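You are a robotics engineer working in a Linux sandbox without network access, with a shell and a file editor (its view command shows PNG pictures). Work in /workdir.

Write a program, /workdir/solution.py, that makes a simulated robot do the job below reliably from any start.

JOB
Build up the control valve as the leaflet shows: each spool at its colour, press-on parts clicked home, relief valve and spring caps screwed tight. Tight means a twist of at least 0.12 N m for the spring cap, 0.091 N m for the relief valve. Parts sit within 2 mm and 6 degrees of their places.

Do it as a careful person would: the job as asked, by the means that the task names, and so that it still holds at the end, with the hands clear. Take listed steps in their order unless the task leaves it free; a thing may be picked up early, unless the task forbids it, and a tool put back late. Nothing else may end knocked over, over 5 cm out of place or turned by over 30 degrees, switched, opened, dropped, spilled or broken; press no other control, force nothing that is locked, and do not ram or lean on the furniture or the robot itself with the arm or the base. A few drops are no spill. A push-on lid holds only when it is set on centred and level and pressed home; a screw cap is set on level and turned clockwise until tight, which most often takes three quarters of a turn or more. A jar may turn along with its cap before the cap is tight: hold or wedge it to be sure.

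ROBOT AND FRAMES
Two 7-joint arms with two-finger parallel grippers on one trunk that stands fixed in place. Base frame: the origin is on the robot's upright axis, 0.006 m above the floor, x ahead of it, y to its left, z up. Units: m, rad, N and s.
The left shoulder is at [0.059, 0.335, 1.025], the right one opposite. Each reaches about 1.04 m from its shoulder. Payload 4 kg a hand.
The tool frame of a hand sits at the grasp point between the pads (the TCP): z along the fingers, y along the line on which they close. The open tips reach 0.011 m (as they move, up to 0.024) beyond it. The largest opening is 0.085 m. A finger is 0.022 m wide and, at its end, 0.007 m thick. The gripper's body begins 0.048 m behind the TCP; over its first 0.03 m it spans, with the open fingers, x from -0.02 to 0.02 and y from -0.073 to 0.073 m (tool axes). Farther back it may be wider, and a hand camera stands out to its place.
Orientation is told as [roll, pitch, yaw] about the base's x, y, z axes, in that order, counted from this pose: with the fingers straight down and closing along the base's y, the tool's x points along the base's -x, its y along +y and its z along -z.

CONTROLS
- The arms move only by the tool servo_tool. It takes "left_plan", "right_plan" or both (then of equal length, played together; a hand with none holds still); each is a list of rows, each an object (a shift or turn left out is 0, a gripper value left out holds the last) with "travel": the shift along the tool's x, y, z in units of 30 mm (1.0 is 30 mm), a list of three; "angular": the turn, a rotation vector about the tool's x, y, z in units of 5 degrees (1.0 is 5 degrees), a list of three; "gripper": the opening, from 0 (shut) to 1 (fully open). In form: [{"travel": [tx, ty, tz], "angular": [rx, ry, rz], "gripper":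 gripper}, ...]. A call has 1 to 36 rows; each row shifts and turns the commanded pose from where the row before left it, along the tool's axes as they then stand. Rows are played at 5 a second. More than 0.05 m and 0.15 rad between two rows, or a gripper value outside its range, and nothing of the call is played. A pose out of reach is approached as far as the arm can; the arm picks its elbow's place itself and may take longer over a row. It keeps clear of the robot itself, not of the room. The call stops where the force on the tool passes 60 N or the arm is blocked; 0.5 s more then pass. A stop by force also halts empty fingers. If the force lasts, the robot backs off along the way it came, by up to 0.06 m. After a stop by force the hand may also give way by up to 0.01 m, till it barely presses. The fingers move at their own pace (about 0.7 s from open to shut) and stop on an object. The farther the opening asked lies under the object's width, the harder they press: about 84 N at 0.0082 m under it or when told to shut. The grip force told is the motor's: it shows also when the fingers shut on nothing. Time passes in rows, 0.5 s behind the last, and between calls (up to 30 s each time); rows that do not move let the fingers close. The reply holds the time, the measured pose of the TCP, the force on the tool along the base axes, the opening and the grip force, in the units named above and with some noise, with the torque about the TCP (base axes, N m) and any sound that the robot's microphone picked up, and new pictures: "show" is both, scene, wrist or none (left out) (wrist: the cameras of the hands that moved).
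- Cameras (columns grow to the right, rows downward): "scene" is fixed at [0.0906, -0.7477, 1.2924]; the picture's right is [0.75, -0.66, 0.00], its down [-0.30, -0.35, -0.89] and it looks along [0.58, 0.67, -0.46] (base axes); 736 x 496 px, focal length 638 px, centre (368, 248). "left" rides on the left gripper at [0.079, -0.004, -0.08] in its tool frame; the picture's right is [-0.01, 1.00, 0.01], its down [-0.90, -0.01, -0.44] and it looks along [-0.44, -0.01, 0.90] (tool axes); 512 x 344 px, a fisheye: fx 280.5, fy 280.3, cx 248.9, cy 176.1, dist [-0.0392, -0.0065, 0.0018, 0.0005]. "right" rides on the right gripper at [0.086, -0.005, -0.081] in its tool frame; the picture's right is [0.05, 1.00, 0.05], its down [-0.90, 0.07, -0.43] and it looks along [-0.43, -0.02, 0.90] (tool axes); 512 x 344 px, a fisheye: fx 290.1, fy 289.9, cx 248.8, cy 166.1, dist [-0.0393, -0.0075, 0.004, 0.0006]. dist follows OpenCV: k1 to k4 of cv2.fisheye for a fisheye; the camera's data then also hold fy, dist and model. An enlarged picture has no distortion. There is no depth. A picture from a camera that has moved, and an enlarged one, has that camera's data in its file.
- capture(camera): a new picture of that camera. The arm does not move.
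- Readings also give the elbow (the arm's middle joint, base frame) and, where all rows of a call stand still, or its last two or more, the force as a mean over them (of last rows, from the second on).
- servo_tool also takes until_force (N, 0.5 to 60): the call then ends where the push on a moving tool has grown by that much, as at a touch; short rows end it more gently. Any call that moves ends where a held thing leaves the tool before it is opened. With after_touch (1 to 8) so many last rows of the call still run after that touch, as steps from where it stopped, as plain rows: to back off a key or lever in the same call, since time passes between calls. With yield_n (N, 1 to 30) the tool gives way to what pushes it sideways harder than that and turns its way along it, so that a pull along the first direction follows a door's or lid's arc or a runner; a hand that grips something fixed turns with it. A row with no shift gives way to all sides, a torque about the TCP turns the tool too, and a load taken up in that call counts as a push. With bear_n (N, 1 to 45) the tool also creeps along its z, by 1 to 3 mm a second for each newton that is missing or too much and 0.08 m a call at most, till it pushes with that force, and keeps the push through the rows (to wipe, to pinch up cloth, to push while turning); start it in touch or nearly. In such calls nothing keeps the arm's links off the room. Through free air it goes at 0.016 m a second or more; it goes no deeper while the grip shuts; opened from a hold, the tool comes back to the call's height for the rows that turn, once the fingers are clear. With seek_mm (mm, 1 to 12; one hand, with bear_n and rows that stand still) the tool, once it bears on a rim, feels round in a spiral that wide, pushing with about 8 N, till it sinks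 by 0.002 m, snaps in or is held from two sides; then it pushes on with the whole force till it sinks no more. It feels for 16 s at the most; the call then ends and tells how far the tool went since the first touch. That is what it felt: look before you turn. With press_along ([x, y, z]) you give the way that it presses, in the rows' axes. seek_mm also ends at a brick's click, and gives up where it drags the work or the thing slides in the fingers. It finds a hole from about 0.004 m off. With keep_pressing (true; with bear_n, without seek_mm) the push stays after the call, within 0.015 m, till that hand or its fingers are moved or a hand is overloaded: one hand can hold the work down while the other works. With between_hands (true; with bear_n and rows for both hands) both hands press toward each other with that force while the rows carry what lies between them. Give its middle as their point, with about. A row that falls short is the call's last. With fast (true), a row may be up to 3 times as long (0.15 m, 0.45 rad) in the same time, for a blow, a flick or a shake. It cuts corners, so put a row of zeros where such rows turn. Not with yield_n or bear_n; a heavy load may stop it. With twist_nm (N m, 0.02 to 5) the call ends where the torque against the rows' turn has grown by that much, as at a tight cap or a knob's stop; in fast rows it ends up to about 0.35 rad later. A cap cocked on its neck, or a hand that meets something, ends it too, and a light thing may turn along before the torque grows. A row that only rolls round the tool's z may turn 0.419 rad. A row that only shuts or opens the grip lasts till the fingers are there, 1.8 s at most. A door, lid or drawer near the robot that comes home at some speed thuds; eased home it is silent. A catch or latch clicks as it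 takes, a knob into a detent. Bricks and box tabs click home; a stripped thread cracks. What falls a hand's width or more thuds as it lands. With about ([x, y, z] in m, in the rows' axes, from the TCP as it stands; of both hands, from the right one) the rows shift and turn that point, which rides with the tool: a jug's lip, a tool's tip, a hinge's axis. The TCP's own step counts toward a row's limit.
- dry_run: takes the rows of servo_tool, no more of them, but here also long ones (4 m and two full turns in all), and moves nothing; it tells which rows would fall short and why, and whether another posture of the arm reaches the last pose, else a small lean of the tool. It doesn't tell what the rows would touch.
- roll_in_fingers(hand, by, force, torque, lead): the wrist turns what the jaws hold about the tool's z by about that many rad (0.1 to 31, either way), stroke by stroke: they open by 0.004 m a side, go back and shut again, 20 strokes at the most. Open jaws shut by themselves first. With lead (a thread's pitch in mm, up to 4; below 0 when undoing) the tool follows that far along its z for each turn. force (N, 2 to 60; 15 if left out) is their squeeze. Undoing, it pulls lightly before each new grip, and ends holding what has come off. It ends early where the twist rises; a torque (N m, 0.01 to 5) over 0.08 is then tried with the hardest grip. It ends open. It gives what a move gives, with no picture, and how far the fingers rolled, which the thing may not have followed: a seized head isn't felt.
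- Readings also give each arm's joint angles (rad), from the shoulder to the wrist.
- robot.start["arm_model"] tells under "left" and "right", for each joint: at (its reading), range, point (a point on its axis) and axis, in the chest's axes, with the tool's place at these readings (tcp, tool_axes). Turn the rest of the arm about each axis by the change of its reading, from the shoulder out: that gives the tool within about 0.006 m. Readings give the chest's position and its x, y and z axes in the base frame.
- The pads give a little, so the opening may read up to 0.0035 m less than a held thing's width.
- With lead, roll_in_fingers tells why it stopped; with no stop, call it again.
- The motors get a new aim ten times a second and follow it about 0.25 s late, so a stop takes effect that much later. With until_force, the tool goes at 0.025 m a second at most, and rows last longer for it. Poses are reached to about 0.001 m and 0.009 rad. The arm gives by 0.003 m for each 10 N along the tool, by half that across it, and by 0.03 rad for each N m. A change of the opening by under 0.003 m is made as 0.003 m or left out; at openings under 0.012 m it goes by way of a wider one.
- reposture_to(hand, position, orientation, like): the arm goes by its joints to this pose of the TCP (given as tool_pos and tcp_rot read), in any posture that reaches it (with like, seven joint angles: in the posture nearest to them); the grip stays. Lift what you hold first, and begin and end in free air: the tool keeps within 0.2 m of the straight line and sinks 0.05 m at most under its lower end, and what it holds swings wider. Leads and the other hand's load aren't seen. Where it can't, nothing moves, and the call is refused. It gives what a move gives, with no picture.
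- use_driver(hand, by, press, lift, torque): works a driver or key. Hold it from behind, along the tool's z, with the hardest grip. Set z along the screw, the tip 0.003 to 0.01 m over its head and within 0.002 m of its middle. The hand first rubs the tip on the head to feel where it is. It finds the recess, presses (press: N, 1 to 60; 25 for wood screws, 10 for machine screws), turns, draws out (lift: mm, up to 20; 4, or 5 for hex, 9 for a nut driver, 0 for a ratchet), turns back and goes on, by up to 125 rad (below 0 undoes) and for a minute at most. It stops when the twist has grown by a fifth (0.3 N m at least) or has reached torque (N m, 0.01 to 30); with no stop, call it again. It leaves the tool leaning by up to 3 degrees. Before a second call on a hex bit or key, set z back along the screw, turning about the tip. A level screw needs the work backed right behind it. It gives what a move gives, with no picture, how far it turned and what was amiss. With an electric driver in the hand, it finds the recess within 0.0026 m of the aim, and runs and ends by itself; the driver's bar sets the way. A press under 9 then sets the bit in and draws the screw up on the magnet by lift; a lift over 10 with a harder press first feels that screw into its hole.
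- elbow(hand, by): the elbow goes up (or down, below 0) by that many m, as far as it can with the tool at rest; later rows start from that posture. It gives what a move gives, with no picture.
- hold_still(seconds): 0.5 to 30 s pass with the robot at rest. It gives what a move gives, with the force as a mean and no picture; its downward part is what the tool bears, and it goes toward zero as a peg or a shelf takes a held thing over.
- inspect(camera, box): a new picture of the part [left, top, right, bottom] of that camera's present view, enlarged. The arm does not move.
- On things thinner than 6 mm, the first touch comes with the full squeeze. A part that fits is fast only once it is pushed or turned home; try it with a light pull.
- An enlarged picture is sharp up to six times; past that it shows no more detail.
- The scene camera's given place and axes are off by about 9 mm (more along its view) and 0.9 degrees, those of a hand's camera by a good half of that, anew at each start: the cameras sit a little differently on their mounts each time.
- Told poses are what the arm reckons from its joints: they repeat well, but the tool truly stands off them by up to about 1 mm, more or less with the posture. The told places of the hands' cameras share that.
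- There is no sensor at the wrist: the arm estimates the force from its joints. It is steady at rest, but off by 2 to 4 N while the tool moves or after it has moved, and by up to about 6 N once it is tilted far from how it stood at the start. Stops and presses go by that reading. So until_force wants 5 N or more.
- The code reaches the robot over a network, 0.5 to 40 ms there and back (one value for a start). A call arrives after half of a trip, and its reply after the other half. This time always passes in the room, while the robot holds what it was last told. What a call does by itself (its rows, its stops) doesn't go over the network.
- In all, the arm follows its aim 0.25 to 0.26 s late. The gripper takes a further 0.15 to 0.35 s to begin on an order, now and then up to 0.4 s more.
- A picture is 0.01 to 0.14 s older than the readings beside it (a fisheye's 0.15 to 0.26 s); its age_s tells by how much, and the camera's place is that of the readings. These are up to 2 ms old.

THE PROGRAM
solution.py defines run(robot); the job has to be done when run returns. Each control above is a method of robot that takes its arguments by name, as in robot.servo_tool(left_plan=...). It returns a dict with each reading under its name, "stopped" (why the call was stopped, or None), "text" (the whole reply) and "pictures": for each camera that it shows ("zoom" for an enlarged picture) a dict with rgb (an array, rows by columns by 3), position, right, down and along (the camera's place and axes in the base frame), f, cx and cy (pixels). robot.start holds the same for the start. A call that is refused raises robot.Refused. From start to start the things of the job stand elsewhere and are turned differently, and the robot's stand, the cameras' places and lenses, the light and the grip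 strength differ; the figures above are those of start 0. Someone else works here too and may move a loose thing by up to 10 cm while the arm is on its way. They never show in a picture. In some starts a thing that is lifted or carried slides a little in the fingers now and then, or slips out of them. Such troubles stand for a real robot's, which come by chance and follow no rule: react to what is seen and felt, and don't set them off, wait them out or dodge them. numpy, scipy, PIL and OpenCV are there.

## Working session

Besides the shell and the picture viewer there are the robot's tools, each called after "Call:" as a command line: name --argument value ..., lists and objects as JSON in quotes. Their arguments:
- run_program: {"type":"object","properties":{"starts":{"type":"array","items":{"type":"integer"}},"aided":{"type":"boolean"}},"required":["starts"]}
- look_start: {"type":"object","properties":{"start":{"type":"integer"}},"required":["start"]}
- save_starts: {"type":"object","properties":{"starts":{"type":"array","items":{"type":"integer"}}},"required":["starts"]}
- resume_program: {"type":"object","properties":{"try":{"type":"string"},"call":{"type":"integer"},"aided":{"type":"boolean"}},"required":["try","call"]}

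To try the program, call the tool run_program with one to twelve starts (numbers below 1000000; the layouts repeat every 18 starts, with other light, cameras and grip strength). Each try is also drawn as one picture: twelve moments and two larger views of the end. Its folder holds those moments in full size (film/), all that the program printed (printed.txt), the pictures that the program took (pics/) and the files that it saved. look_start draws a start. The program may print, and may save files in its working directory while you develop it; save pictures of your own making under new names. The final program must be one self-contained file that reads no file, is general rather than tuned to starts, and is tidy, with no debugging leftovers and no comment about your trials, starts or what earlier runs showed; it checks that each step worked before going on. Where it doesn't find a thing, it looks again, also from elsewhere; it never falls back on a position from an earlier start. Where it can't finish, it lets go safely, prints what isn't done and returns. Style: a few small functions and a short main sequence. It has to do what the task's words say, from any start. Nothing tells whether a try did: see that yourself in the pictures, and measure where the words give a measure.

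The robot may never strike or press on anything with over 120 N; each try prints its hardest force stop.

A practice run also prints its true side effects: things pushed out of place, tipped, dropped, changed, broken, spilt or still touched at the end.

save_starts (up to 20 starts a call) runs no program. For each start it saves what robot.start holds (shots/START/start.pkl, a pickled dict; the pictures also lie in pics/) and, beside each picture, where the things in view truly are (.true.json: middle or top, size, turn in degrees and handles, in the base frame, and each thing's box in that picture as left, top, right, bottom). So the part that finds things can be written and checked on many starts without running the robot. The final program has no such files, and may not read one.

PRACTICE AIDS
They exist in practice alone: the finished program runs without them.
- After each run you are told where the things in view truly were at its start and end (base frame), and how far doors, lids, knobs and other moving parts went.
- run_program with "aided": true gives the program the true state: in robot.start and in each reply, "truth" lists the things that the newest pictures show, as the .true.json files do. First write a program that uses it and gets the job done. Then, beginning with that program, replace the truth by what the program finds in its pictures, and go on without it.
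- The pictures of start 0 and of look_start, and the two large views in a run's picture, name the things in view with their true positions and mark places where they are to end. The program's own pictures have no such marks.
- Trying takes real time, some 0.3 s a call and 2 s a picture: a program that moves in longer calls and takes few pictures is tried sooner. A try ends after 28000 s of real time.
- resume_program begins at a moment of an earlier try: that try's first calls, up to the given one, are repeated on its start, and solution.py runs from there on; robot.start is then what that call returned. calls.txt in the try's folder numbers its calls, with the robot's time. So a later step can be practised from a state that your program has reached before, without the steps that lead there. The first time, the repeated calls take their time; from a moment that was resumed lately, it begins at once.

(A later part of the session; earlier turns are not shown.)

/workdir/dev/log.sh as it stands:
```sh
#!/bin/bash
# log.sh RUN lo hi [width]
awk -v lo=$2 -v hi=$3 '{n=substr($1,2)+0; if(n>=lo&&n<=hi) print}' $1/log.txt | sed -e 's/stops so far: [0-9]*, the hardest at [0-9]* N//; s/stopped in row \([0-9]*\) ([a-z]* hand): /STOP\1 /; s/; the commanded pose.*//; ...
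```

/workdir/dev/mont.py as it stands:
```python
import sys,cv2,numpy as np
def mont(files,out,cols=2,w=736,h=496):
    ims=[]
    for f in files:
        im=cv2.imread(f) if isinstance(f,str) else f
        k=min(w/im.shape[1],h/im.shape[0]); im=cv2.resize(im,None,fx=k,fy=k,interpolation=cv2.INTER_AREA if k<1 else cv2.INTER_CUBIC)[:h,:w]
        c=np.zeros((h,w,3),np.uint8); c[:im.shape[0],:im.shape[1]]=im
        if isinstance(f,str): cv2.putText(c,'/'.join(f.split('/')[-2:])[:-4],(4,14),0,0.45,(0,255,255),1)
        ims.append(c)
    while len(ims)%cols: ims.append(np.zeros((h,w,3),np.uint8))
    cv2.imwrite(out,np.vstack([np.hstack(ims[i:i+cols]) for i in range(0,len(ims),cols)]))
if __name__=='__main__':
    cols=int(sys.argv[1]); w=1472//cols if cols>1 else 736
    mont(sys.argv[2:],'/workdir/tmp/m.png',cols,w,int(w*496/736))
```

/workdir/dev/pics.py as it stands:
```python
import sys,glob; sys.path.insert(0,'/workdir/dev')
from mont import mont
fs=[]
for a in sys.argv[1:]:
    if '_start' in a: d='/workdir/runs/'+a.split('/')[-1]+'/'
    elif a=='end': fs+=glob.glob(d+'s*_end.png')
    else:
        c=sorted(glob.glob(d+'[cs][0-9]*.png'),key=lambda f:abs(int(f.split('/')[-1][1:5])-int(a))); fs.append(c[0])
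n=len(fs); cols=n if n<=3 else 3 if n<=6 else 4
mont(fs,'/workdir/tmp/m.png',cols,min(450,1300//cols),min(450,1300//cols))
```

Call:
run_program --starts '[100,101,102,103,104,105,106,107,108,109,110,111]'

```text
start 100: the program ran to its end; ended at 1344 s after 585 calls; force stops 0; side effects: none; picture: runs/037_start100/film.png
truly, at the start (base frame, m): blue-collared spool middle [0.648, 0.285, 0.814], turned -102.0 degrees; centring spring middle [0.356, 0.316, 0.758], turned -112.0 degrees; yellow-collared spool middle [0.605, 0.372, 0.814], turned -161.0 degrees; centring spring middle [0.491, -0.276, 0.758], turned -57.0 degrees; red-collared spool middle [0.626, 0.328, 0.814], turned 89.0 degrees; centring spring middle [0.498, -0.411, 0.758], turned -92.0 degrees; port plug middle [0.465, 0.107, 0.757], turned -106.0 degrees; port plug middle [0.472, -0.088, 0.757], turned -72.0 degrees; relief valve middle [0.669, 0.241, 0.818], turned -124.0 degrees; tamper cap middle [0.408, 0.185, 0.756], turned 153.0 degrees; spool seal middle [0.349, 0.167, 0.751], turned 40.0 degrees; spool seal middle [0.731, -0.335, 0.751], turned -62.0 degrees; spool seal middle [0.798, -0.318, 0.751], turned 174.0 degrees; spring retainer middle [0.45, 0.226, 0.752], turned -78.0 degrees; spring retainer middle [0.675, -0.017, 0.752], turned 0.0 degrees; spring retainer middle [0.41, 0.066, 0.752], turned 135.0 degrees
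truly, at the end (base frame, m): blue-collared spool middle [0.568, -0.007, 0.832], turned -101.0 degrees; centring spring middle [0.569, -0.007, 0.876], turned -111.0 degrees; yellow-collared spool middle [0.579, -0.063, 0.832], turned -161.0 degrees; centring spring middle [0.589, -0.119, 0.876], turned -56.0 degrees; red-collared spool middle [0.589, -0.118, 0.832], turned 104.0 degrees; centring spring middle [0.578, -0.063, 0.876], turned -93.0 degrees; port plug middle [0.552, -0.096, 0.851], turned 164.0 degrees; port plug middle [0.532, 0.014, 0.851], turned -116.0 degrees; relief valve middle [0.558, 0.048, 0.846], turned 160.0 degrees; tamper cap middle [0.558, 0.048, 0.871], turned 152.0 degrees; spool seal middle [0.589, -0.118, 0.853], turned -44.0 degrees; spool seal middle [0.578, -0.063, 0.853], turned -48.0 degrees; spool seal middle [0.568, -0.007, 0.853], turned 131.0 degrees; spring retainer middle [0.579, -0.063, 0.895], turned -78.0 degrees; spring retainer middle [0.568, -0.007, 0.895], turned 0.0 degrees; spring retainer middle [0.589, -0.118, 0.895], turned 135.0 degrees
The valve is built up.

start 101: the program ran to its end; ended at 1364 s after 601 calls; force stops 0; side effects: none; picture: runs/037_start101/film.png
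truly, at the start (base frame, m): blue-collared spool middle [0.57, 0.28, 0.808], turned 55.0 degrees; centring spring middle [0.661, 0.36, 0.747], turned 167.0 degrees; yellow-collared spool middle [0.574, 0.333, 0.808], turned 103.0 degrees; centring spring middle [0.572, -0.259, 0.747], turned 89.0 degrees; red-collared spool middle [0.565, 0.227, 0.808], turned 164.0 degrees; centring spring middle [0.677, -0.167, 0.747], turned -162.0 degrees; port plug middle [0.558, -0.445, 0.746], turned -163.0 degrees; port plug middle [0.679, 0.039, 0.746], turned -41.0 degrees; relief valve middle [0.56, 0.174, 0.812], turned -76.0 degrees; tamper cap middle [0.712, -0.149, 0.744], turned 47.0 degrees; spool seal middle [0.436, 0.109, 0.739], turned -83.0 degrees; spool seal middle [0.572, -0.296, 0.739], turned 46.0 degrees; spool seal middle [0.414, 0.234, 0.739], turned 156.0 degrees; spring retainer middle [0.505, -0.034, 0.74], turned -120.0 degrees; spring retainer middle [0.57, -0.397, 0.74], turned 88.0 degrees; spring retainer middle [0.703, -0.038, 0.74], turned -140.0 degrees
truly, at the end (base frame, m): blue-collared spool middle [0.614, -0.033, 0.828], turned 55.0 degrees; centring spring middle [0.621, -0.094, 0.876], turned 172.0 degrees; yellow-collared spool middle [0.62, -0.094, 0.828], turned 119.0 degrees; centring spring middle [0.628, -0.156, 0.876], turned 69.0 degrees; red-collared spool middle [0.627, -0.155, 0.828], turned 167.0 degrees; port plug middle [0.589, -0.128, 0.849], turned 152.0 degrees; port plug middle [0.576, -0.006, 0.849], turned -55.0 degrees; relief valve middle [0.608, 0.029, 0.843], turned -105.0 degrees; spool seal middle [0.621, -0.094, 0.851], turned -74.0 degrees; spool seal middle [0.627, -0.155, 0.851], turned 73.0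 degrees; spool seal middle [0.614, -0.033, 0.851], turned 137.0 degrees; spring retainer middle [0.62, -0.094, 0.896], turned -165.0 degrees; spring retainer middle [0.627, -0.155, 0.896], turned 118.0 degrees; spring cap middle [0.627, -0.155, 0.878], turned 108.0 degrees; spring cap middle [0.614, -0.033, 0.878], turned -102.0 degrees; spring cap middle [0.621, -0.094, 0.878], turned 134.0 degrees
The valve is built up.

start 102: the program ran to its end; ended at 1240 s after 544 calls; force stops 0; side effects: none; picture: runs/037_start102/film.png
truly, at the start (base frame, m): red-collared spool middle [0.673, 0.342, 0.802], turned -54.0 degrees; centring spring middle [0.608, -0.213, 0.747], turned -101.0 degrees; yellow-collared spool middle [0.676, 0.294, 0.802], turned 87.0 degrees; centring spring middle [0.558, -0.34, 0.747], turned 80.0 degrees; blue-collared spool middle [0.679, 0.246, 0.802], turned 112.0 degrees; centring spring middle [0.579, -0.417, 0.747], turned -22.0 degrees; port plug middle [0.508, 0.065, 0.746], turned -37.0 degrees; port plug middle [0.631, -0.254, 0.746], turned 115.0 degrees; relief valve middle [0.682, 0.198, 0.806], turned -7.0 degrees; tamper cap middle [0.426, 0.232, 0.744], turned 13.0 degrees; spool seal middle [0.669, -0.437, 0.74], turned 71.0 degrees; spool seal middle [0.508, -0.012, 0.74], turned 90.0 degrees; spool seal middle [0.504, 0.199, 0.74], turned -51.0 degrees; spring retainer middle [0.705, -0.282, 0.74], turned 146.0 degrees; spring retainer middle [0.567, 0.149, 0.74], turned 75.0 degrees; spring retainer middle [0.578, -0.375, 0.74], turned 29.0 degrees
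truly, at the end (base frame, m): red-collared spool middle [0.658, -0.014, 0.82], turned -54.0 degrees; centring spring middle [0.672, -0.068, 0.864], turned -99.0 degrees; yellow-collared spool middle [0.671, -0.068, 0.82], turned 88.0 degrees; centring spring middle [0.659, -0.013, 0.864], turned 139.0 degrees; blue-collared spool middle [0.684, -0.123, 0.82], turned 127.0 degrees; centring spring middle [0.684, -0.123, 0.864], turned -21.0 degrees; port plug middle [0.646, -0.103, 0.839], turned -111.0 degrees; port plug middle [0.621, 0.006, 0.839], turned 115.0 degrees; relief valve middle [0.645, 0.041, 0.834], turned 128.0 degrees; tamper cap middle [0.645, 0.041, 0.859], turned 13.0 degrees; spool seal middle [0.671, -0.068, 0.841], turned 90.0 degrees; spool seal middle [0.684, -0.123, 0.841], turned 3.0 degrees; spool seal middle [0.658, -0.014, 0.841], turned -3.0 degrees; spring retainer middle [0.671, -0.068, 0.882], turned 145.0 degrees; spring retainer middle [0.659, -0.014, 0.882], turned 104.0 degrees; spring retainer middle [0.684, -0.123, 0.882], turned 29.0 degrees
The valve is built up.

start 103: the program ran to its end; ended at 1867 s after 830 calls; force stops 1, the hardest at 182 N; side effects: none; picture: runs/037_start103/film.png
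truly, at the start (base frame, m): blue-collared spool middle [0.472, 0.23, 0.813], turned 50.0 degrees; centring spring middle [0.39, 0.253, 0.754], turned -99.0 degrees; yellow-collared spool middle [0.476, 0.281, 0.813], turned -172.0 degrees; centring spring middle [0.467, -0.317, 0.754], turned -65.0 degrees; red-collared spool middle [0.481, 0.333, 0.813], turned -105.0 degrees; centring spring middle [0.517, -0.284, 0.754], turned 114.0 degrees; port plug middle [0.475, -0.25, 0.752], turned 86.0 degrees; port plug middle [0.369, -0.072, 0.752], turned -87.0 degrees; relief valve middle [0.467, 0.178, 0.817], turned -7.0 degrees; tamper cap middle [0.422, 0.085, 0.751], turned -78.0 degrees; spool seal middle [0.709, 0.358, 0.745], turned 83.0 degrees; spool seal middle [0.407, -0.139, 0.745], turned 103.0 degrees; spool seal middle [0.408, -0.435, 0.745], turned -11.0 degrees; spring retainer middle [0.671, -0.222, 0.747], turned -144.0 degrees; spring retainer middle [0.407, 0.042, 0.747], turned 87.0 degrees; spring retainer middle [0.53, -0.539, 0.747], turned 84.0 degrees
truly, at the end (base frame, m): blue-collared spool middle [0.559, -0.057, 0.833], turned 49.0 degrees; centring spring middle [0.559, -0.056, 0.879], turned -112.0 degrees; yellow-collared spool middle [0.563, -0.117, 0.833], turned -170.0 degrees; centring spring middle [0.567, -0.176, 0.879], turned -67.0 degrees; red-collared spool middle [0.566, -0.177, 0.833], turned -89.0 degrees; centring spring middle [0.562, -0.117, 0.879], turned 113.0 degrees; port plug middle [0.53, -0.149, 0.853], turned 3.0 degrees; port plug middle [0.523, -0.029, 0.853], turned -42.0 degrees; relief valve middle [0.556, 0.003, 0.847], turned -88.0 degrees; tamper cap middle [0.556, 0.003, 0.874], turned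 -78.0 degrees; spool seal middle [0.559, -0.057, 0.854], turned 51.0 degrees; spool seal middle [0.566, -0.177, 0.854], turned 120.0 degrees; spool seal middle [0.563, -0.117, 0.854], turned -15.0 degrees; spring retainer middle [0.563, -0.117, 0.899], turned -146.0 degrees; spring retainer middle [0.559, -0.057, 0.899], turned 26.0 degrees; spring retainer middle [0.566, -0.177, 0.899], turned 83.0 degrees
seal: it is not home
seal: it is not home
retainer: it slipped out of the fingers
retainer: it slipped out of the fingers
spring cap: it slipped out of the fingers
The valve is built up.

start 104: the program ran to its end; ended at 991 s after 457 calls; force stops 0; side effects: none; picture: runs/037_start104/film.png
truly, at the start (base frame, m): blue-collared spool middle [0.647, 0.198, 0.801], turned 76.0 degrees; centring spring middle [0.426, -0.354, 0.746], turned 31.0 degrees; yellow-collared spool middle [0.649, 0.15, 0.801], turned -156.0 degrees; centring spring middle [0.458, -0.229, 0.746], turned 173.0 degrees; red-collared spool middle [0.65, 0.102, 0.801], turned 53.0 degrees; centring spring middle [0.422, -0.094, 0.746], turned -134.0 degrees; port plug middle [0.48, -0.018, 0.745], turned -97.0 degrees; port plug middle [0.479, -0.338, 0.745], turned -33.0 degrees; relief valve middle [0.651, 0.054, 0.805], turned 99.0 degrees; tamper cap middle [0.438, -0.443, 0.743], turned -29.0 degrees; spool seal middle [0.444, 0.251, 0.738], turned -158.0 degrees; spool seal middle [0.539, -0.474, 0.738], turned 173.0 degrees; spool seal middle [0.485, -0.179, 0.738], turned -104.0 degrees; spring retainer middle [0.533, 0.057, 0.739], turned -64.0 degrees; spring retainer middle [0.643, -0.501, 0.739], turned -126.0 degrees; spring retainer middle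 [0.415, -0.035, 0.739], turned -59.0 degrees
truly, at the end (base frame, m): blue-collared spool middle [0.581, -0.134, 0.819], turned 76.0 degrees; centring spring middle [0.582, -0.189, 0.862], turned 39.0 degrees; yellow-collared spool middle [0.582, -0.189, 0.819], turned -141.0 degrees; centring spring middle [0.581, -0.134, 0.862], turned 171.0 degrees; red-collared spool middle [0.583, -0.245, 0.819], turned 53.0 degrees; centring spring middle [0.583, -0.245, 0.862], turned -148.0 degrees; port plug middle [0.551, -0.218, 0.838], turned 159.0 degrees; port plug middle [0.548, -0.107, 0.838], turned -63.0 degrees; relief valve middle [0.579, -0.078, 0.832], turned 43.0 degrees; tamper cap middle [0.579, -0.078, 0.857], turned -28.0 degrees; spool seal middle [0.582, -0.189, 0.839], turned -161.0 degrees; spool seal middle [0.583, -0.245, 0.839], turned 119.0 degrees; spool seal middle [0.581, -0.134, 0.839], turned 14.0 degrees; spring retainer middle [0.583, -0.245, 0.88], turned -64.0 degrees; spring retainer middle [0.581, -0.134, 0.88], turned -124.0 degrees; spring retainer middle [0.582, -0.189, 0.88], turned -59.0 degrees
spring cap: the right arm was stopped on its way
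spring cap: the right arm was stopped on its way
spring cap: the right arm was stopped on its way
spring cap: the right arm was stopped on its way
spring cap: the right arm was stopped on its way
spring cap: the right arm was stopped on its way
Stopped: the spring cap could not be fitted. Not done: spring cap, spring cap.

start 105: the program ran to its end; ended at 1329 s after 573 calls; force stops 0; side effects: none; picture: runs/037_start105/film.png
truly, at the start (base frame, m): blue-collared spool middle [0.645, 0.214, 0.807], turned 112.0 degrees; centring spring middle [0.621, -0.408, 0.749], turned 69.0 degrees; yellow-collared spool middle [0.645, 0.163, 0.807], turned 64.0 degrees; centring spring middle [0.571, 0.007, 0.749], turned -125.0 degrees; red-collared spool middle [0.645, 0.113, 0.807], turned -24.0 degrees; centring spring middle [0.655, -0.031, 0.749], turned 31.0 degrees; port plug middle [0.542, -0.053, 0.747], turned 39.0 degrees; port plug middle [0.487, -0.342, 0.747], turned 164.0 degrees; relief valve middle [0.644, 0.062, 0.811], turned 13.0 degrees; tamper cap middle [0.564, -0.425, 0.746], turned -10.0 degrees; spool seal middle [0.753, -0.26, 0.741], turned -62.0 degrees; spool seal middle [0.502, -0.49, 0.741], turned -83.0 degrees; spool seal middle [0.51, -0.288, 0.741], turned -124.0 degrees; spring retainer middle [0.616, -0.348, 0.742], turned 86.0 degrees; spring retainer middle [0.466, 0.028, 0.742], turned 158.0 degrees; spring retainer middle [0.71, 0.057, 0.742], turned 1.0 degrees
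truly, at the end (base frame, m): blue-collared spool middle [0.617, -0.123, 0.826], turned 127.0 degrees; centring spring middle [0.63, -0.24, 0.872], turned 70.0 degrees; yellow-collared spool middle [0.623, -0.182, 0.826], turned 64.0 degrees; centring spring middle [0.623, -0.182, 0.872], turned -138.0 degrees; red-collared spool middle [0.629, -0.24, 0.826], turned -24.0 degrees; centring spring middle [0.617, -0.123, 0.872], turned -30.0 degrees; port plug middle [0.58, -0.097, 0.846], turned -36.0 degrees; port plug middle [0.592, -0.214, 0.846], turned 104.0 degrees; relief valve middle [0.61, -0.064, 0.84], turned -31.0 degrees; tamper cap middle [0.61, -0.064, 0.867], turned -10.0 degrees; spool seal middle [0.617, -0.123, 0.847], turned -75.0 degrees; spool seal middle [0.629, -0.24, 0.847], turned -110.0 degrees; spool seal middle [0.623, -0.181, 0.847], turned -80.0 degrees; spring retainer middle [0.629, -0.24, 0.891], turned 86.0 degrees; spring retainer middle [0.623, -0.182, 0.891], turned 157.0 degrees; spring cap middle [0.629, -0.24, 0.874], turned -145.0 degrees
The valve is built up.

start 106: the program ran to its end; ended at 1515 s after 647 calls; force stops 0; side effects: none; picture: runs/037_start106/film.png
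truly, at the start (base frame, m): blue-collared spool middle [0.686, 0.253, 0.809], turned -177.0 degrees; centring spring middle [0.534, -0.24, 0.754], turned 162.0 degrees; yellow-collared spool middle [0.681, 0.157, 0.809], turned -18.0 degrees; centring spring middle [0.509, 0.062, 0.754], turned 162.0 degrees; red-collared spool middle [0.683, 0.205, 0.809], turned 166.0 degrees; centring spring middle [0.555, 0.326, 0.754], turned 69.0 degrees; port plug middle [0.62, -0.314, 0.753], turned 15.0 degrees; port plug middle [0.436, -0.466, 0.753], turned -164.0 degrees; relief valve middle [0.679, 0.109, 0.813], turned -44.0 degrees; tamper cap middle [0.558, -0.029, 0.752], turned 152.0 degrees; spool seal middle [0.623, -0.386, 0.747], turned -139.0 degrees; spool seal middle [0.684, -0.216, 0.747], turned -115.0 degrees; spool seal middle [0.723, -0.287, 0.747], turned -122.0 degrees; spring retainer middle [0.482, 0.185, 0.748], turned -107.0 degrees; spring retainer middle [0.533, 0.147, 0.748], turned 69.0 degrees; spring retainer middle [0.496, -0.296, 0.748], turned 145.0 degrees
truly, at the end (base frame, m): blue-collared spool middle [0.635, -0.081, 0.828], turned -177.0 degrees; centring spring middle [0.633, -0.136, 0.871], turned -110.0 degrees; yellow-collared spool middle [0.632, -0.137, 0.828], turned -18.0 degrees; centring spring middle [0.63, -0.192, 0.871], turned 141.0 degrees; red-collared spool middle [0.63, -0.192, 0.828], turned -180.0 degrees; centring spring middle [0.635, -0.081, 0.871], turned 100.0 degrees; port plug middle [0.599, -0.163, 0.846], turned -45.0 degrees; port plug middle [0.604, -0.051, 0.846], turned 166.0 degrees; relief valve middle [0.638, -0.025, 0.841], turned -141.0 degrees; tamper cap middle [0.638, -0.025,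 0.866], turned 134.0 degrees; spool seal middle [0.629, -0.192, 0.848], turned -150.0 degrees; spring retainer middle [0.632, -0.137, 0.889], turned -107.0 degrees; spring retainer middle [0.635, -0.081, 0.889], turned 52.0 degrees; spring retainer middle [0.63, -0.192, 0.889], turned 145.0 degrees; spring cap middle [0.635, -0.081, 0.873], turned 83.0 degrees; spring cap middle [0.629, -0.192, 0.873], turned -62.0 degrees
seal: it slipped out of the fingers
seal: the fingers did not close on it
The valve is built up.

start 107: the program ran to its end; ended at 1398 s after 611 calls; force stops 0; side effects: none; picture: runs/037_start107/film.png
truly, at the start (base frame, m): blue-collared spool middle [0.52, 0.263, 0.811], turned -179.0 degrees; centring spring middle [0.445, 0.095, 0.751], turned -16.0 degrees; yellow-collared spool middle [0.577, 0.174, 0.811], turned 64.0 degrees; centring spring middle [0.38, -0.266, 0.751], turned -158.0 degrees; red-collared spool middle [0.549, 0.219, 0.811], turned -106.0 degrees; centring spring middle [0.423, -0.181, 0.751], turned 94.0 degrees; port plug middle [0.53, 0.419, 0.75], turned 43.0 degrees; port plug middle [0.512, -0.369, 0.75], turned -174.0 degrees; relief valve middle [0.605, 0.129, 0.816], turned 36.0 degrees; tamper cap middle [0.372, 0.061, 0.748], turned -151.0 degrees; spool seal middle [0.454, 0.139, 0.743], turned -30.0 degrees; spool seal middle [0.523, -0.192, 0.743], turned -6.0 degrees; spool seal middle [0.423, -0.05, 0.743], turned -74.0 degrees; spring retainer middle [0.471, -0.458, 0.744], turned 149.0 degrees; spring retainer middle [0.753, -0.33, 0.744], turned -167.0 degrees; spring retainer middle [0.37, 0.187, 0.744], turned -136.0 degrees
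truly, at the end (base frame, m): blue-collared spool middle [0.549, 0.005, 0.832], turned -179.0 degrees; centring spring middle [0.554, -0.056, 0.879], turned -90.0 degrees; yellow-collared spool middle [0.554, -0.057, 0.832], turned 64.0 degrees; centring spring middle [0.549, 0.005, 0.879], turned -157.0 degrees; red-collared spool middle [0.559, -0.117, 0.832], turned -92.0 degrees; centring spring middle [0.56, -0.118, 0.879], turned 94.0 degrees; port plug middle [0.511, 0.032, 0.852], turned 58.0 degrees; port plug middle [0.522, -0.09, 0.852], turned 125.0 degrees; relief valve middle [0.543, 0.066, 0.846], turned -56.0 degrees; tamper cap middle [0.543, 0.066, 0.874], turned -91.0 degrees; spool seal middle [0.559, -0.118, 0.854], turned -30.0 degrees; spool seal middle [0.549, 0.005, 0.854], turned 24.0 degrees; spool seal middle [0.554, -0.056, 0.854], turned -48.0 degrees; spring retainer middle [0.554, -0.057, 0.899], turned 148.0 degrees; spring retainer middle [0.549, 0.005, 0.899], turned -167.0 degrees; spring retainer middle [0.559, -0.117, 0.899], turned -136.0 degrees
tamper cap: the fingers did not close on it
The valve is built up.

start 108: the program ran to its end; ended at 1040 s after 435 calls; force stops 0; side effects: none; picture: runs/037_start108/film.png
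truly, at the start (base frame, m): red-collared spool middle [0.706, 0.293, 0.799], turned -15.0 degrees; centring spring middle [0.739, 0.437, 0.746], turned -70.0 degrees; yellow-collared spool middle [0.713, 0.248, 0.799], turned 125.0 degrees; centring spring middle [0.493, -0.138, 0.746], turned -48.0 degrees; blue-collared spool middle [0.699, 0.339, 0.799], turned -85.0 degrees; centring spring middle [0.465, 0.14, 0.746], turned -126.0 degrees; port plug middle [0.641, 0.121, 0.745], turned 74.0 degrees; port plug middle [0.592, -0.326, 0.745], turned -153.0 degrees; relief valve middle [0.72, 0.202, 0.803], turned 56.0 degrees; tamper cap middle [0.495, -0.232, 0.744], turned 143.0 degrees; spool seal middle [0.579, -0.419, 0.739], turned 175.0 degrees; spool seal middle [0.58, 0.002, 0.739], turned 6.0 degrees; spool seal middle [0.537, 0.305, 0.739], turned -39.0 degrees; spring retainer middle [0.551, 0.088, 0.74], turned -62.0 degrees; spring retainer middle [0.491, 0.001, 0.74], turned 93.0 degrees; spring cap middle [0.749, -0.231, 0.751], turned -41.0 degrees
truly, at the end (base frame, m): red-collared spool middle [0.66, -0.025, 0.817], turned -15.0 degrees; centring spring middle [0.872, 0.187, 0.742], turned -166.0 degrees; yellow-collared spool middle [0.663, -0.079, 0.817], turned 140.0 degrees; centring spring middle [0.668, -0.132, 0.858], turned -49.0 degrees; blue-collared spool middle [0.667, -0.132, 0.817], turned -83.0 degrees; centring spring middle [0.663, -0.079, 0.858], turned -154.0 degrees; port plug middle [0.628, 0.0, 0.835], turned 104.0 degrees; port plug middle [0.635, -0.107, 0.835], turned 162.0 degrees; relief valve middle [0.656, 0.029, 0.83], turned -61.0 degrees; tamper cap middle [0.656, 0.029, 0.854], turned 98.0 degrees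; spool seal middle [0.667, -0.132, 0.836], turned 119.0 degrees; spool seal middle [0.66, -0.025, 0.836], turned -22.0 degrees; spool seal middle [0.663, -0.078, 0.836], turned 64.0 degrees; spring retainer middle [0.493, 0.067, 0.74], turned 151.0 degrees; spring retainer middle [0.551, 0.088, 0.74], turned -62.0 degrees; spring retainer middle [0.491, 0.001, 0.74], turned 93.0 degrees
spring: it slipped out of the fingers
spring: no hand can take it there
spring: no hand can take it there
spring: no hand can take it there
spring: no hand can take it there
spring: no hand can take it there
Stopped: the spring could not be fitted. Not done: spring, retainer, retainer, retainer, spring cap, spring cap, spring cap.

start 109: the program ran to its end; ended at 1430 s after 610 calls; force stops 0; side effects: none; picture: runs/037_start109/film.png
truly, at the start (base frame, m): red-collared spool middle [0.724, 0.217, 0.811], turned -120.0 degrees; centring spring middle [0.49, -0.144, 0.755], turned 109.0 degrees; yellow-collared spool middle [0.736, 0.12, 0.811], turned -62.0 degrees; centring spring middle [0.589, -0.249, 0.755], turned -27.0 degrees; blue-collared spool middle [0.73, 0.169, 0.811], turned -82.0 degrees; centring spring middle [0.473, 0.187, 0.755], turned -22.0 degrees; port plug middle [0.634, 0.154, 0.754], turned 27.0 degrees; port plug middle [0.622, 0.108, 0.754], turned 4.0 degrees; relief valve middle [0.742, 0.071, 0.815], turned 14.0 degrees; tamper cap middle [0.52, -0.386, 0.752], turned 173.0 degrees; spool seal middle [0.56, -0.166, 0.747], turned -125.0 degrees; spool seal middle [0.592, -0.473, 0.747], turned -34.0 degrees; spool seal middle [0.537, -0.067, 0.747], turned 4.0 degrees; spring retainer middle [0.544, -0.125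, 0.748], turned -100.0 degrees; spring retainer middle [0.57, 0.057, 0.748], turned -138.0 degrees; spring retainer middle [0.484, 0.003, 0.748], turned 103.0 degrees
truly, at the end (base frame, m): red-collared spool middle [0.652, -0.029, 0.83], turned -120.0 degrees; centring spring middle [0.651, -0.143, 0.874], turned 112.0 degrees; yellow-collared spool middle [0.651, -0.086, 0.83], turned -61.0 degrees; centring spring middle [0.651, -0.086, 0.874], turned -27.0 degrees; blue-collared spool middle [0.651, -0.143, 0.83], turned -82.0 degrees; centring spring middle [0.651, -0.029, 0.874], turned -21.0 degrees; port plug middle [0.619, 0.0, 0.849], turned 42.0 degrees; port plug middle [0.618, -0.114, 0.849], turned -86.0 degrees; relief valve middle [0.652, 0.028, 0.844], turned -153.0 degrees; tamper cap middle [0.652, 0.028, 0.869], turned 158.0 degrees; spool seal middle [0.651, -0.029, 0.851], turned -106.0 degrees; spool seal middle [0.65, -0.143, 0.851], turned -91.0 degrees; spool seal middle [0.651, -0.086, 0.851], turned 6.0 degrees; spring retainer middle [0.651, -0.086, 0.893], turned -106.0 degrees; spring retainer middle [0.652, -0.029, 0.893], turned 177.0 degrees; spring retainer middle [0.651, -0.143, 0.893], turned 103.0 degrees
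retainer: the fingers did not close on it
The valve is built up.

start 110: the program ran to its end; ended at 1384 s after 593 calls; force stops 0; side effects: none; picture: runs/037_start110/film.png
truly, at the start (base frame, m): red-collared spool middle [0.564, 0.322, 0.805], turned -1.0 degrees; centring spring middle [0.516, -0.041, 0.746], turned 1.0 degrees; yellow-collared spool middle [0.561, 0.374, 0.805], turned -146.0 degrees; centring spring middle [0.758, 0.287, 0.746], turned 173.0 degrees; blue-collared spool middle [0.558, 0.425, 0.805], turned -99.0 degrees; centring spring middle [0.538, -0.177, 0.746], turned 89.0 degrees; port plug middle [0.438, 0.188, 0.744], turned 3.0 degrees; port plug middle [0.571, -0.192, 0.744], turned -103.0 degrees; relief valve middle [0.567, 0.271, 0.809], turned -148.0 degrees; tamper cap middle [0.666, 0.304, 0.743], turned -178.0 degrees; spool seal middle [0.498, 0.038, 0.738], turned -76.0 degrees; spool seal middle [0.68, -0.079, 0.738], turned 61.0 degrees; spool seal middle [0.557, -0.1, 0.738], turned 126.0 degrees; spring retainer middle [0.755, -0.104, 0.739], turned 120.0 degrees; spring retainer middle [0.432, 0.377, 0.739], turned 153.0 degrees; spring retainer middle [0.483, 0.133, 0.739], turned -33.0 degrees
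truly, at the end (base frame, m): red-collared spool middle [0.599, 0.113, 0.824], turned -6.0 degrees; centring spring middle [0.613, 0.055, 0.871], turned 31.0 degrees; yellow-collared spool middle [0.613, 0.055, 0.824], turned -146.0 degrees; centring spring middle [0.598, 0.113, 0.871], turned 83.0 degrees; blue-collared spool middle [0.627, -0.003, 0.824], turned -99.0 degrees; centring spring middle [0.627, -0.003, 0.871], turned 90.0 degrees; port plug middle [0.587, 0.018, 0.845], turned -72.0 degrees; port plug middle [0.558, 0.134, 0.845], turned -103.0 degrees; relief valve middle [0.584, 0.171, 0.839], turned 39.0 degrees; tamper cap middle [0.584, 0.171, 0.866], turned 167.0 degrees; spool seal middle [0.613, 0.055, 0.846], turned -74.0 degrees; spool seal middle [0.627, -0.003, 0.846], turned 121.0 degrees; spring retainer middle [0.599, 0.113, 0.891], turned 120.0 degrees; spring retainer middle [0.627, -0.003, 0.891], turned 124.0 degrees; spring retainer middle [0.613, 0.055, 0.891], turned -3.0 degrees; spring cap middle [0.598, 0.113, 0.873], turned -75.0 degrees
The valve is built up.

start 111: the program ran to its end; ended at 1441 s after 615 calls; force stops 0; side effects: none; picture: runs/037_start111/film.png
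truly, at the start (base frame, m): red-collared spool middle [0.733, 0.252, 0.821], turned 69.0 degrees; centring spring middle [0.637, 0.116, 0.763], turned 59.0 degrees; yellow-collared spool middle [0.758, 0.153, 0.821], turned -116.0 degrees; centring spring middle [0.536, -0.006, 0.763], turned 34.0 degrees; blue-collared spool middle [0.745, 0.202, 0.821], turned 150.0 degrees; centring spring middle [0.544, -0.418, 0.763], turned -175.0 degrees; port plug middle [0.543, -0.216, 0.761], turned -70.0 degrees; port plug middle [0.553, -0.081, 0.761], turned 37.0 degrees; relief valve middle [0.771, 0.104, 0.825], turned -35.0 degrees; tamper cap middle [0.558, -0.281, 0.76], turned 114.0 degrees; spool seal middle [0.75, -0.073, 0.755], turned 128.0 degrees; spool seal middle [0.567, 0.196, 0.755], turned 60.0 degrees; spring retainer middle [0.527, -0.158, 0.756], turned 130.0 degrees; spring retainer middle [0.502, 0.26, 0.756], turned 29.0 degrees; spring retainer middle [0.733, -0.204, 0.756], turned -62.0 degrees; spring cap middle [0.737, -0.27, 0.781], turned -135.0 degrees
truly, at the end (base frame, m): red-collared spool middle [0.657, -0.069, 0.84], turned 53.0 degrees; centring spring middle [0.656, -0.069, 0.886], turned 50.0 degrees; yellow-collared spool middle [0.652, -0.127, 0.84], turned -131.0 degrees; centring spring middle [0.652, -0.127, 0.886], turned 34.0 degrees; blue-collared spool middle [0.648, -0.186, 0.84], turned 130.0 degrees; centring spring middle [0.648, -0.186, 0.886], turned -177.0 degrees; port plug middle [0.616, -0.154, 0.86], turned -128.0 degrees; port plug middle [0.626, -0.036, 0.86], turned 36.0 degrees; relief valve middle [0.661, -0.01, 0.854], turned -151.0 degrees; tamper cap middle [0.661, -0.01, 0.881], turned 114.0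 degrees; spool seal middle [0.648, -0.186, 0.861], turned 15.0 degrees; spring retainer middle [0.648, -0.186, 0.905], turned 100.0 degrees; spring retainer middle [0.652, -0.127, 0.905], turned 29.0 degrees; spring cap middle [0.652, -0.127, 0.887], turned 49.0 degrees; spring cap middle [0.657, -0.068, 0.887], turned 68.0 degrees; spring cap middle [0.648, -0.186, 0.887], turned 64.0 degrees
spring cap: it does not go in
The valve is built up.
```

```bash
cd /workdir && python3 dev/sum2.py runs/037_* | cut -c1-250; grep -n 'passed its limit' runs/037_start103/log.txt | cut -c1-600
```

```text
## 037_start100 T20.1(0.82/2) SEEK(spoo#274) T20.2(0.48/2) T19.9(0.64/2) T19.9(1.16/2)  END 1344s
## 037_start101 T18.8(0.51/1) seal#216:d-3.8 SEEK(spoo#236) T18.9(0.41/4) cap#425:f-1.7c T18.9(0.45/7) cap#441:f-0.8c SEEK(cap#470) T18.9(0.48/2) T19.0(0.64/2) cap#579:f-1.1c T19.0(0.38/8) cap#597:f-1.1c  END 1364s
## 037_start102 T16.5(0.53/1) T16.1(0.39/1) T16.1(0.55/3) cap#479:f-0.8c T16.1(0.56/2) cap#540:f-0.8c  END 1240s
## 037_start103 T19.6(0.38/2) seal#236:f7.9 seal#245:f8.2 seal#254:f8.3 
  !!#254 seal it is not home: seal#283:f8.2 seal#292:f7.8 seal#301:f7.7 
  !!#301 seal it is not home: seal#330:f7.4 FORCE#337 
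  !!#429 retainer it slipped out of the fingers: 
  !!#459 retainer it slipped out of the fingers: <#479 move aside retainer True> 
  !!#600 spring cap it slipped out of the fingers: T19.6(0.50/1) T19.3(0.44/11) T19.7(0.83/3)  END 1867s
## 037_start104 T19.9(0.58/1) seal#181:d-3.5 T19.5(0.59/3) 
  !!#449 spring cap the right arm was stopped on its way: 
  !!#450 spring cap the right arm was stopped on its way: 
  !!#451 spring cap the right arm was stopped on its way: 
  !!#452 spring cap the right arm was stopped on its way: 
  !!#453 spring cap the right arm was stopped on its way: 
  !!#454 spring cap the right arm was stopped on its way:  END 991s
## 037_start105 T19.6(0.79/3) SEEK(cap#168) seal#191:d-3.5 T19.3(1.00/11) T19.6(0.44/1) T19.6(1.00/2)  END 1328s
## 037_start106 T22.2(0.36/1) SEEK(cap#160) 
  !!#217 seal it slipped out of the fingers: 
  !!#245 seal the fingers did not close on it: <#265 move aside seal True> SEEK(spoo#339) T22.1(0.42/2) T21.8(0.61/2) T22.1(0.50/2)  END 1515s
## 037_start107 T21.8(0.48/2) 
  !!#162 tamper cap the fingers did not close on it: T21.5(0.59/2) T21.5(0.42/3) T21.5(0.95/3)  END 1398s
## 037_start108 T22.2(0.79/2) <#245 move aside retainer True> HEARD#338: thud  
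  !!#339 spring it slipped out of the fingers: 
  !!#359 spring no hand can take it there: <#378 move aside spring False> 
  !!#378 spring no hand can take it there: 
  !!#397 spring no hand can take it there: <#415 move aside spring False> 
  !!#415 spring no hand can take it there: 
  !!#433 spring no hand can take it there:  END 1028s
## 037_start109 T22.5(0.51/1) seal#190:f0.8c SEEK(spoo#244) SEEK(spoo#259) 
  !!#342 retainer the fingers did not close on it: T22.7(0.79/3) T22.5(0.62/3) T22.6(0.43/4)  END 1430s
## 037_start110 T21.6(0.42/1) T21.6(0.78/2) T21.6(1.07/3) T21.6(0.40/1)  END 1384s
## 037_start111 T22.4(0.48/1) spoo#262:d2.7 SEEK(cap#392) cap#395:d15.0 
  !!#395 spring cap it does not go in: SEEK(cap#401) cap#404:d11.9 T22.2(0.59/2) T22.2(0.52/2) T22.4(0.38/2)  END 1441s
313:#337 723s [press 45] r p=[ 0.5578 -0.0546  0.8835] a=[ 4.683  0.013 -0.033] F=[-4.6  1.8  0.7] Tz=0.1 w=0.0 gf=64.8 heard: snap stops so far: 1, the hardest at 182 N stopped in row 8 (right hand): the force on the tool passed its limit at 182 N (the readings are from after the stop); the commanded pose is now the measured one
```

```bash
cd /workdir && dev/log.sh runs/037_start103 205 340 230 | grep -v '^#[0-9]* [0-9]*s \(identify\|slot\|elbow\|rack\)' | head -70; python3 dev/pics.py 037_start103 217 221 224
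```

```text
#207 453s [lower 0.8772] r p=[0.5628 -0.1168 0.8846] a=[3.667 0.002 0.001] F=[-0.9 0.3 2. ] Tz=0.15 w=0.0 gf=70.9 STOP5 force
#208 455s [press 15] r p=[0.5627 -0.117 0.8843] a=[3.669 0.005 -0.009] F=[-1.4 0.6 15.5] Tz=0.1 w=0.0 gf=71.0
#209 457s [press 25] r p=[0.5625 -0.1169 0.8841] a=[3.667 0.007 -0.016] F=[-2.7 -0.6 26.3] Tz=0.07 w=0.0 gf=70.6
#210 459s [HEARD] heard: snap right ['right_plan', 'bear_n', 'press_along']
#210 459s [press 35] r p=[0.5622 -0.117 0.8833] a=[3.666 0.008 -0.018] F=[-3.7 -1.3 38.2] Tz=0.09 w=0.0 gf=70.8 heard: snap
#211 461s [press 5] r p=[0.5626 -0.1168 0.8835] a=[3.667 0.003 -0.002] F=[-2.6 -0.3 6.6] Tz=0.2 w=0.0 gf=70.7
#212 462s felt 0.1 clicked True
#212 462s ===== seal
#212 462s MOVE seal left cost 0.3 lean 0 hc 0.0 | [0.707 0.356 0.745] ax [0. 0. 1.] yaw 2.09 tilt 0 c 0.2 fall 0 open 16 | [0.559 -0.057 0.861] ax [0. 0. 1.] yaw 1.83 tilt 0 c 0.2 fall 0 open 16
#217 474s seen [1.375 -0.75 0. ] [0. 0. 1.] None
#217 474s MOVE seal left cost 0.3 lean 0 hc 0.0 | [0.708 0.356 0.745] ax [0. 0. 1.] yaw 2.09 tilt 0 c 0.1 fall 0 open 16 | [0.559 -0.057 0.861] ax [0. 0. 1.] yaw 2.09 tilt 0 c 0.1 fall 0 open 16
#219 479s [lower 0.7676] l p=[0.7074 0.3553 0.7673] a=[2.099 0.001 0.001] F=[2.7 -1. 0.5] Tz=0.25 w=0.04 gf=0.0
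#220 481s [gripped 0.0244 off [0.2332 -0. -0.2891]] l p=[0.7081 0.355 0.7683] a=[2.093 -0.003 -0.001] F=[2. -1.6 0.5] Tz=0.22 w=0.0208 gf=2.6
#221 481s gripped in hand [0.7318 -1.0211 0.0022] 0.28 w 0.0208 None [0.7083 0.3547 0.7458]
#224 487s carried in hand [0.1083 0.0623 0.0001] 0.3 w 0.0245 None [0.5577 -0.0569 0.8764]
#225 488s foot off [0.3911 0.0303 -16.1782]
#226 490s [lower 0.8738] l p=[0.557 -0.0571 0.8846] a=[2.093 -0.001 -0.003] F=[1.6 -0.5 0.2] Tz=-0.05 w=0.0245 gf=28.0 STOP5 force
#226 490s set down 1.8 True
#230 495s [lower 0.8763] l p=[0.5574 -0.0574 0.8928] a=[2.093 -0.002 -0.003] F=[1.7 -0.3 0.7] Tz=0.31 w=0.0 gf=71.0 STOP4 force
#231 498s [press 15] l p=[0.5555 -0.0562 0.891 ] a=[2.091 -0.007 -0.01 ] F=[-0.7 0.4 14.8] Tz=0.24 w=0.0 gf=71.4
#232 500s [press 25] l p=[0.5554 -0.0566 0.8906] a=[2.091 -0.011 -0.019] F=[0.9 -0.3 24.6] Tz=0.23 w=0.0 gf=70.5
#233 502s [press 35] l p=[0.5555 -0.0569 0.8903] a=[2.091 -0.016 -0.025] F=[-0.7 0.8 35.9] Tz=0.21 w=0.0 gf=71.1
#234 504s [press 45] l p=[0.5552 -0.0567 0.8902] a=[2.091 -0.018 -0.035] F=[-0.4 1.5 46.6] Tz=0.18 w=0.0 gf=70.7
#235 506s [press 5] l p=[0.556 -0.0574 0.8911] a=[2.091 -0.005 -0.005] F=[1.1 -0.7 5.5] Tz=0.19 w=0.0 gf=56.7
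#236 507s felt 7.9 clicked False
#239 511s [lower 0.8763] l p=[0.5592 -0.0562 0.8914] a=[2.093 -0.001 -0.003] F=[0.9 0.4 -0.3] Tz=0.22 w=0.0 gf=71.3 STOP4 force
#240 513s [press 15] l p=[0.5588 -0.0559 0.8909] a=[2.094 -0.009 -0.008] F=[1.3 -0.1 15.4] Tz=0.22 w=0.0 gf=70.6
#241 515s [press 25] l p=[0.5585 -0.0557 0.8907] a=[2.095 -0.013 -0.016] F=[1.6 0.6 25.6] Tz=0.2 w=0.0 gf=70.5
#242 517s [press 35] l p=[0.5584 -0.0556 0.8906] a=[2.094 -0.015 -0.019] F=[0.1 1.7 36. ] Tz=0.17 w=0.0 gf=70.9
#243 519s [press 45] l p=[0.5584 -0.0555 0.8905] a=[2.094 -0.019 -0.028] F=[0. 2.6 46.9] Tz=0.14 w=0.0 gf=70.4
#244 521s [press 5] l p=[0.5591 -0.056 0.8912] a=[2.093 -0.004 -0. ] F=[2.5 0.6 4.7] Tz=0.19 w=0.0 gf=71.2
#245 522s felt 8.2 clicked False
#248 526s [lower 0.8763] l p=[0.5577 -0.0571 0.8916] a=[2.093 0.003 0.004] F=[2.7 0. 1.7] Tz=0.25 w=0.0 gf=56.3 STOP4 force
#249 528s [press 15] l p=[0.5577 -0.0567 0.891 ] a=[2.094 -0.004 -0.008] F=[3.5 -0.7 15.4] Tz=0.26 w=0.0 gf=71.4
#250 530s [press 25] l p=[0.5574 -0.0565 0.8908] a=[2.096 -0.005 -0.014] F=[2.6 1.3 26.1] Tz=0.24 w=0.0 gf=70.6
#251 532s [press 35] l p=[0.5572 -0.0564 0.8907] a=[2.096 -0.008 -0.021] F=[2.3 1.1 35.6] Tz=0.23 w=0.0 gf=70.8
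#252 534s [press 45] l p=[0.5568 -0.0562 0.8906] a=[2.096 -0.013 -0.029] F=[2.1 2.1 46.7] Tz=0.2 w=0.0 gf=70.9
#253 537s [press 5] l p=[0.5578 -0.057 0.8914] a=[2.092 0.002 0.001] F=[2.8 -1.7 4.7] Tz=0.2 w=0.0 gf=56.9
#254 537s felt 8.3 clicked False
#254 537s TROUBLE seal it is not home
#274 584s BENCH [0, 0, 0, 0, 3, 3, 3, 3] [('spring cap', array([-1. , 0.1, 0. ])), ('spring cap', array([0., -1., 0.])), ('spring cap', array([1. , 0.1, 0. ]))]
#277 598s [lower 0.8772] r p=[0.5595 -0.0567 0.8925] a=[4.679 -0.003 0.002] F=[-2.5 -0.2 2.4] Tz=0.1 w=0.0 gf=64.6 STOP4 force
#278 600s [press 15] r p=[0.5591 -0.0564 0.8917] a=[4.68 0.005 -0.01 ] F=[-1.9 0.2 16.6] Tz=0.02 w=0.0 gf=71.1
#279 602s [press 25] r p=[0.5589 -0.0564 0.8915] a=[4.679 0.01 -0.018] F=[-1.3 -1. 25.5] Tz=-0.03 w=0.0 gf=70.9
#280 604s [press 35] r p=[0.5586 -0.0565 0.8912] a=[4.679 0.017 -0.027] F=[-1.8 -1.5 36. ] Tz=-0.06 w=0.0 gf=70.8
#281 606s [press 45] r p=[0.5586 -0.0567 0.8914] a=[4.679 0.02 -0.033] F=[-3.9 -2.9 46.4] Tz=-0.1 w=0.0 gf=70.7
#282 608s [press 5] r p=[0.5593 -0.0565 0.8921] a=[4.679 0.002 -0.005] F=[-1.6 0.8 6.2] Tz=-0.07 w=0.0 gf=70.5
#283 609s felt 8.2 clicked False
#286 613s [lower 0.8772] r p=[0.5587 -0.0572 0.8927] a=[4.679 -0.004 0. ] F=[-1.4 2. 1.9] Tz=0.07 w=0.0 gf=64.8 STOP4 force
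#287 615s [press 15] r p=[0.5581 -0.0573 0.8917] a=[4.679 0.005 -0.009] F=[-3.2 -0.1 16. ] Tz=0.1 w=0.0 gf=70.6
#288 617s [press 25] r p=[0.5579 -0.0574 0.8915] a=[4.681 0.011 -0.017] F=[-4.2 -0.8 27.2] Tz=0.08 w=0.0 gf=70.5
#289 620s [press 35] r p=[0.5576 -0.0575 0.8913] a=[4.681 0.017 -0.025] F=[-4.2 -0.2 35.9] Tz=0.06 w=0.0 gf=70.8
#290 622s [press 45] r p=[0.5577 -0.0575 0.891 ] a=[4.679 0.023 -0.032] F=[-6.3 -1.6 48.9] Tz=0.04 w=0.0 gf=70.5
#291 624s [press 5] r p=[0.5585 -0.0571 0.8919] a=[4.679 -0. -0.003] F=[-1.2 2.4 5.4] Tz=-0.02 w=0.0 gf=71.0
#292 624s felt 7.8 clicked False
#295 628s [lower 0.8772] r p=[0.5596 -0.0574 0.8925] a=[4.681 -0. -0.002] F=[-2.4 0.8 1.5] Tz=-0.04 w=0.0 gf=64.3 STOP4 force
#296 631s [press 15] r p=[0.5596 -0.0574 0.8918] a=[4.681 0.011 -0.014] F=[-2.8 0.5 16.6] Tz=-0.04 w=0.0 gf=70.1
#297 633s [press 25] r p=[0.5594 -0.0575 0.8916] a=[4.681 0.015 -0.021] F=[-3.5 -0.5 26. ] Tz=-0.06 w=0.0 gf=71.2
#298 635s [press 35] r p=[0.5591 -0.0575 0.8913] a=[4.681 0.02 -0.031] F=[-3.1 -0.8 37.2] Tz=-0.06 w=0.0 gf=70.4
#299 637s [press 45] r p=[0.559 -0.0574 0.8909] a=[4.681 0.025 -0.036] F=[-6. -2.6 48.1] Tz=-0.05 w=0.0 gf=70.2
#300 639s [press 5] r p=[0.5596 -0.0573 0.8919] a=[4.681 0.003 -0.007] F=[-1.9 0.1 6.5] Tz=-0.04 w=0.0 gf=71.3
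#301 640s felt 7.7 clicked False
#301 640s TROUBLE seal it is not home
#321 686s BENCH [0, 0, 0, 0, 3, 3, 3, 3] [('spring cap', array([-0., -1., 0.])), ('spring cap', array([-1. , 0.1, 0. ])), ('spring cap', array([1. , 0.1, 0. ]))]
#322 696s [follow miss 3.8] r p=[0.5571 -0.0568 0.9064] a=[4.686 -0.002 0.007] F=[-2.4 1.7 -1. ] Tz=0.12 w=0.0 gf=64.5
#324 699s [lower 0.8772] r p=[0.5599 -0.0573 0.8924] a=[4.677 0.004 -0. ] F=[-3.6 1.1 1.6] Tz=0.05 w=0.0 gf=64.8 STOP4 force
#325 701s [press 15] r p=[0.5595 -0.0573 0.8914] a=[4.677 0.014 -0.012] F=[-3.4 1.2 16.2] Tz=0.03 w=0.0 gf=70.9
#326 703s [press 25] r p=[0.5593 -0.0573 0.8912] a=[4.677 0.018 -0.02 ] F=[-4.3 -0.8 27. ] Tz=0.02 w=0.0 gf=70.9
#327 705s [press 35] r p=[0.5592 -0.0572 0.8909] a=[4.676 0.025 -0.029] F=[-4. -0.7 36.4] Tz=0.0 w=0.0 gf=70.6
#328 707s [press 45] r p=[0.5593 -0.0567 0.8906] a=[4.678 0.03 -0.038] F=[-4.7 -2.2 48.2] Tz=-0.07 w=0.0 gf=71.0
```

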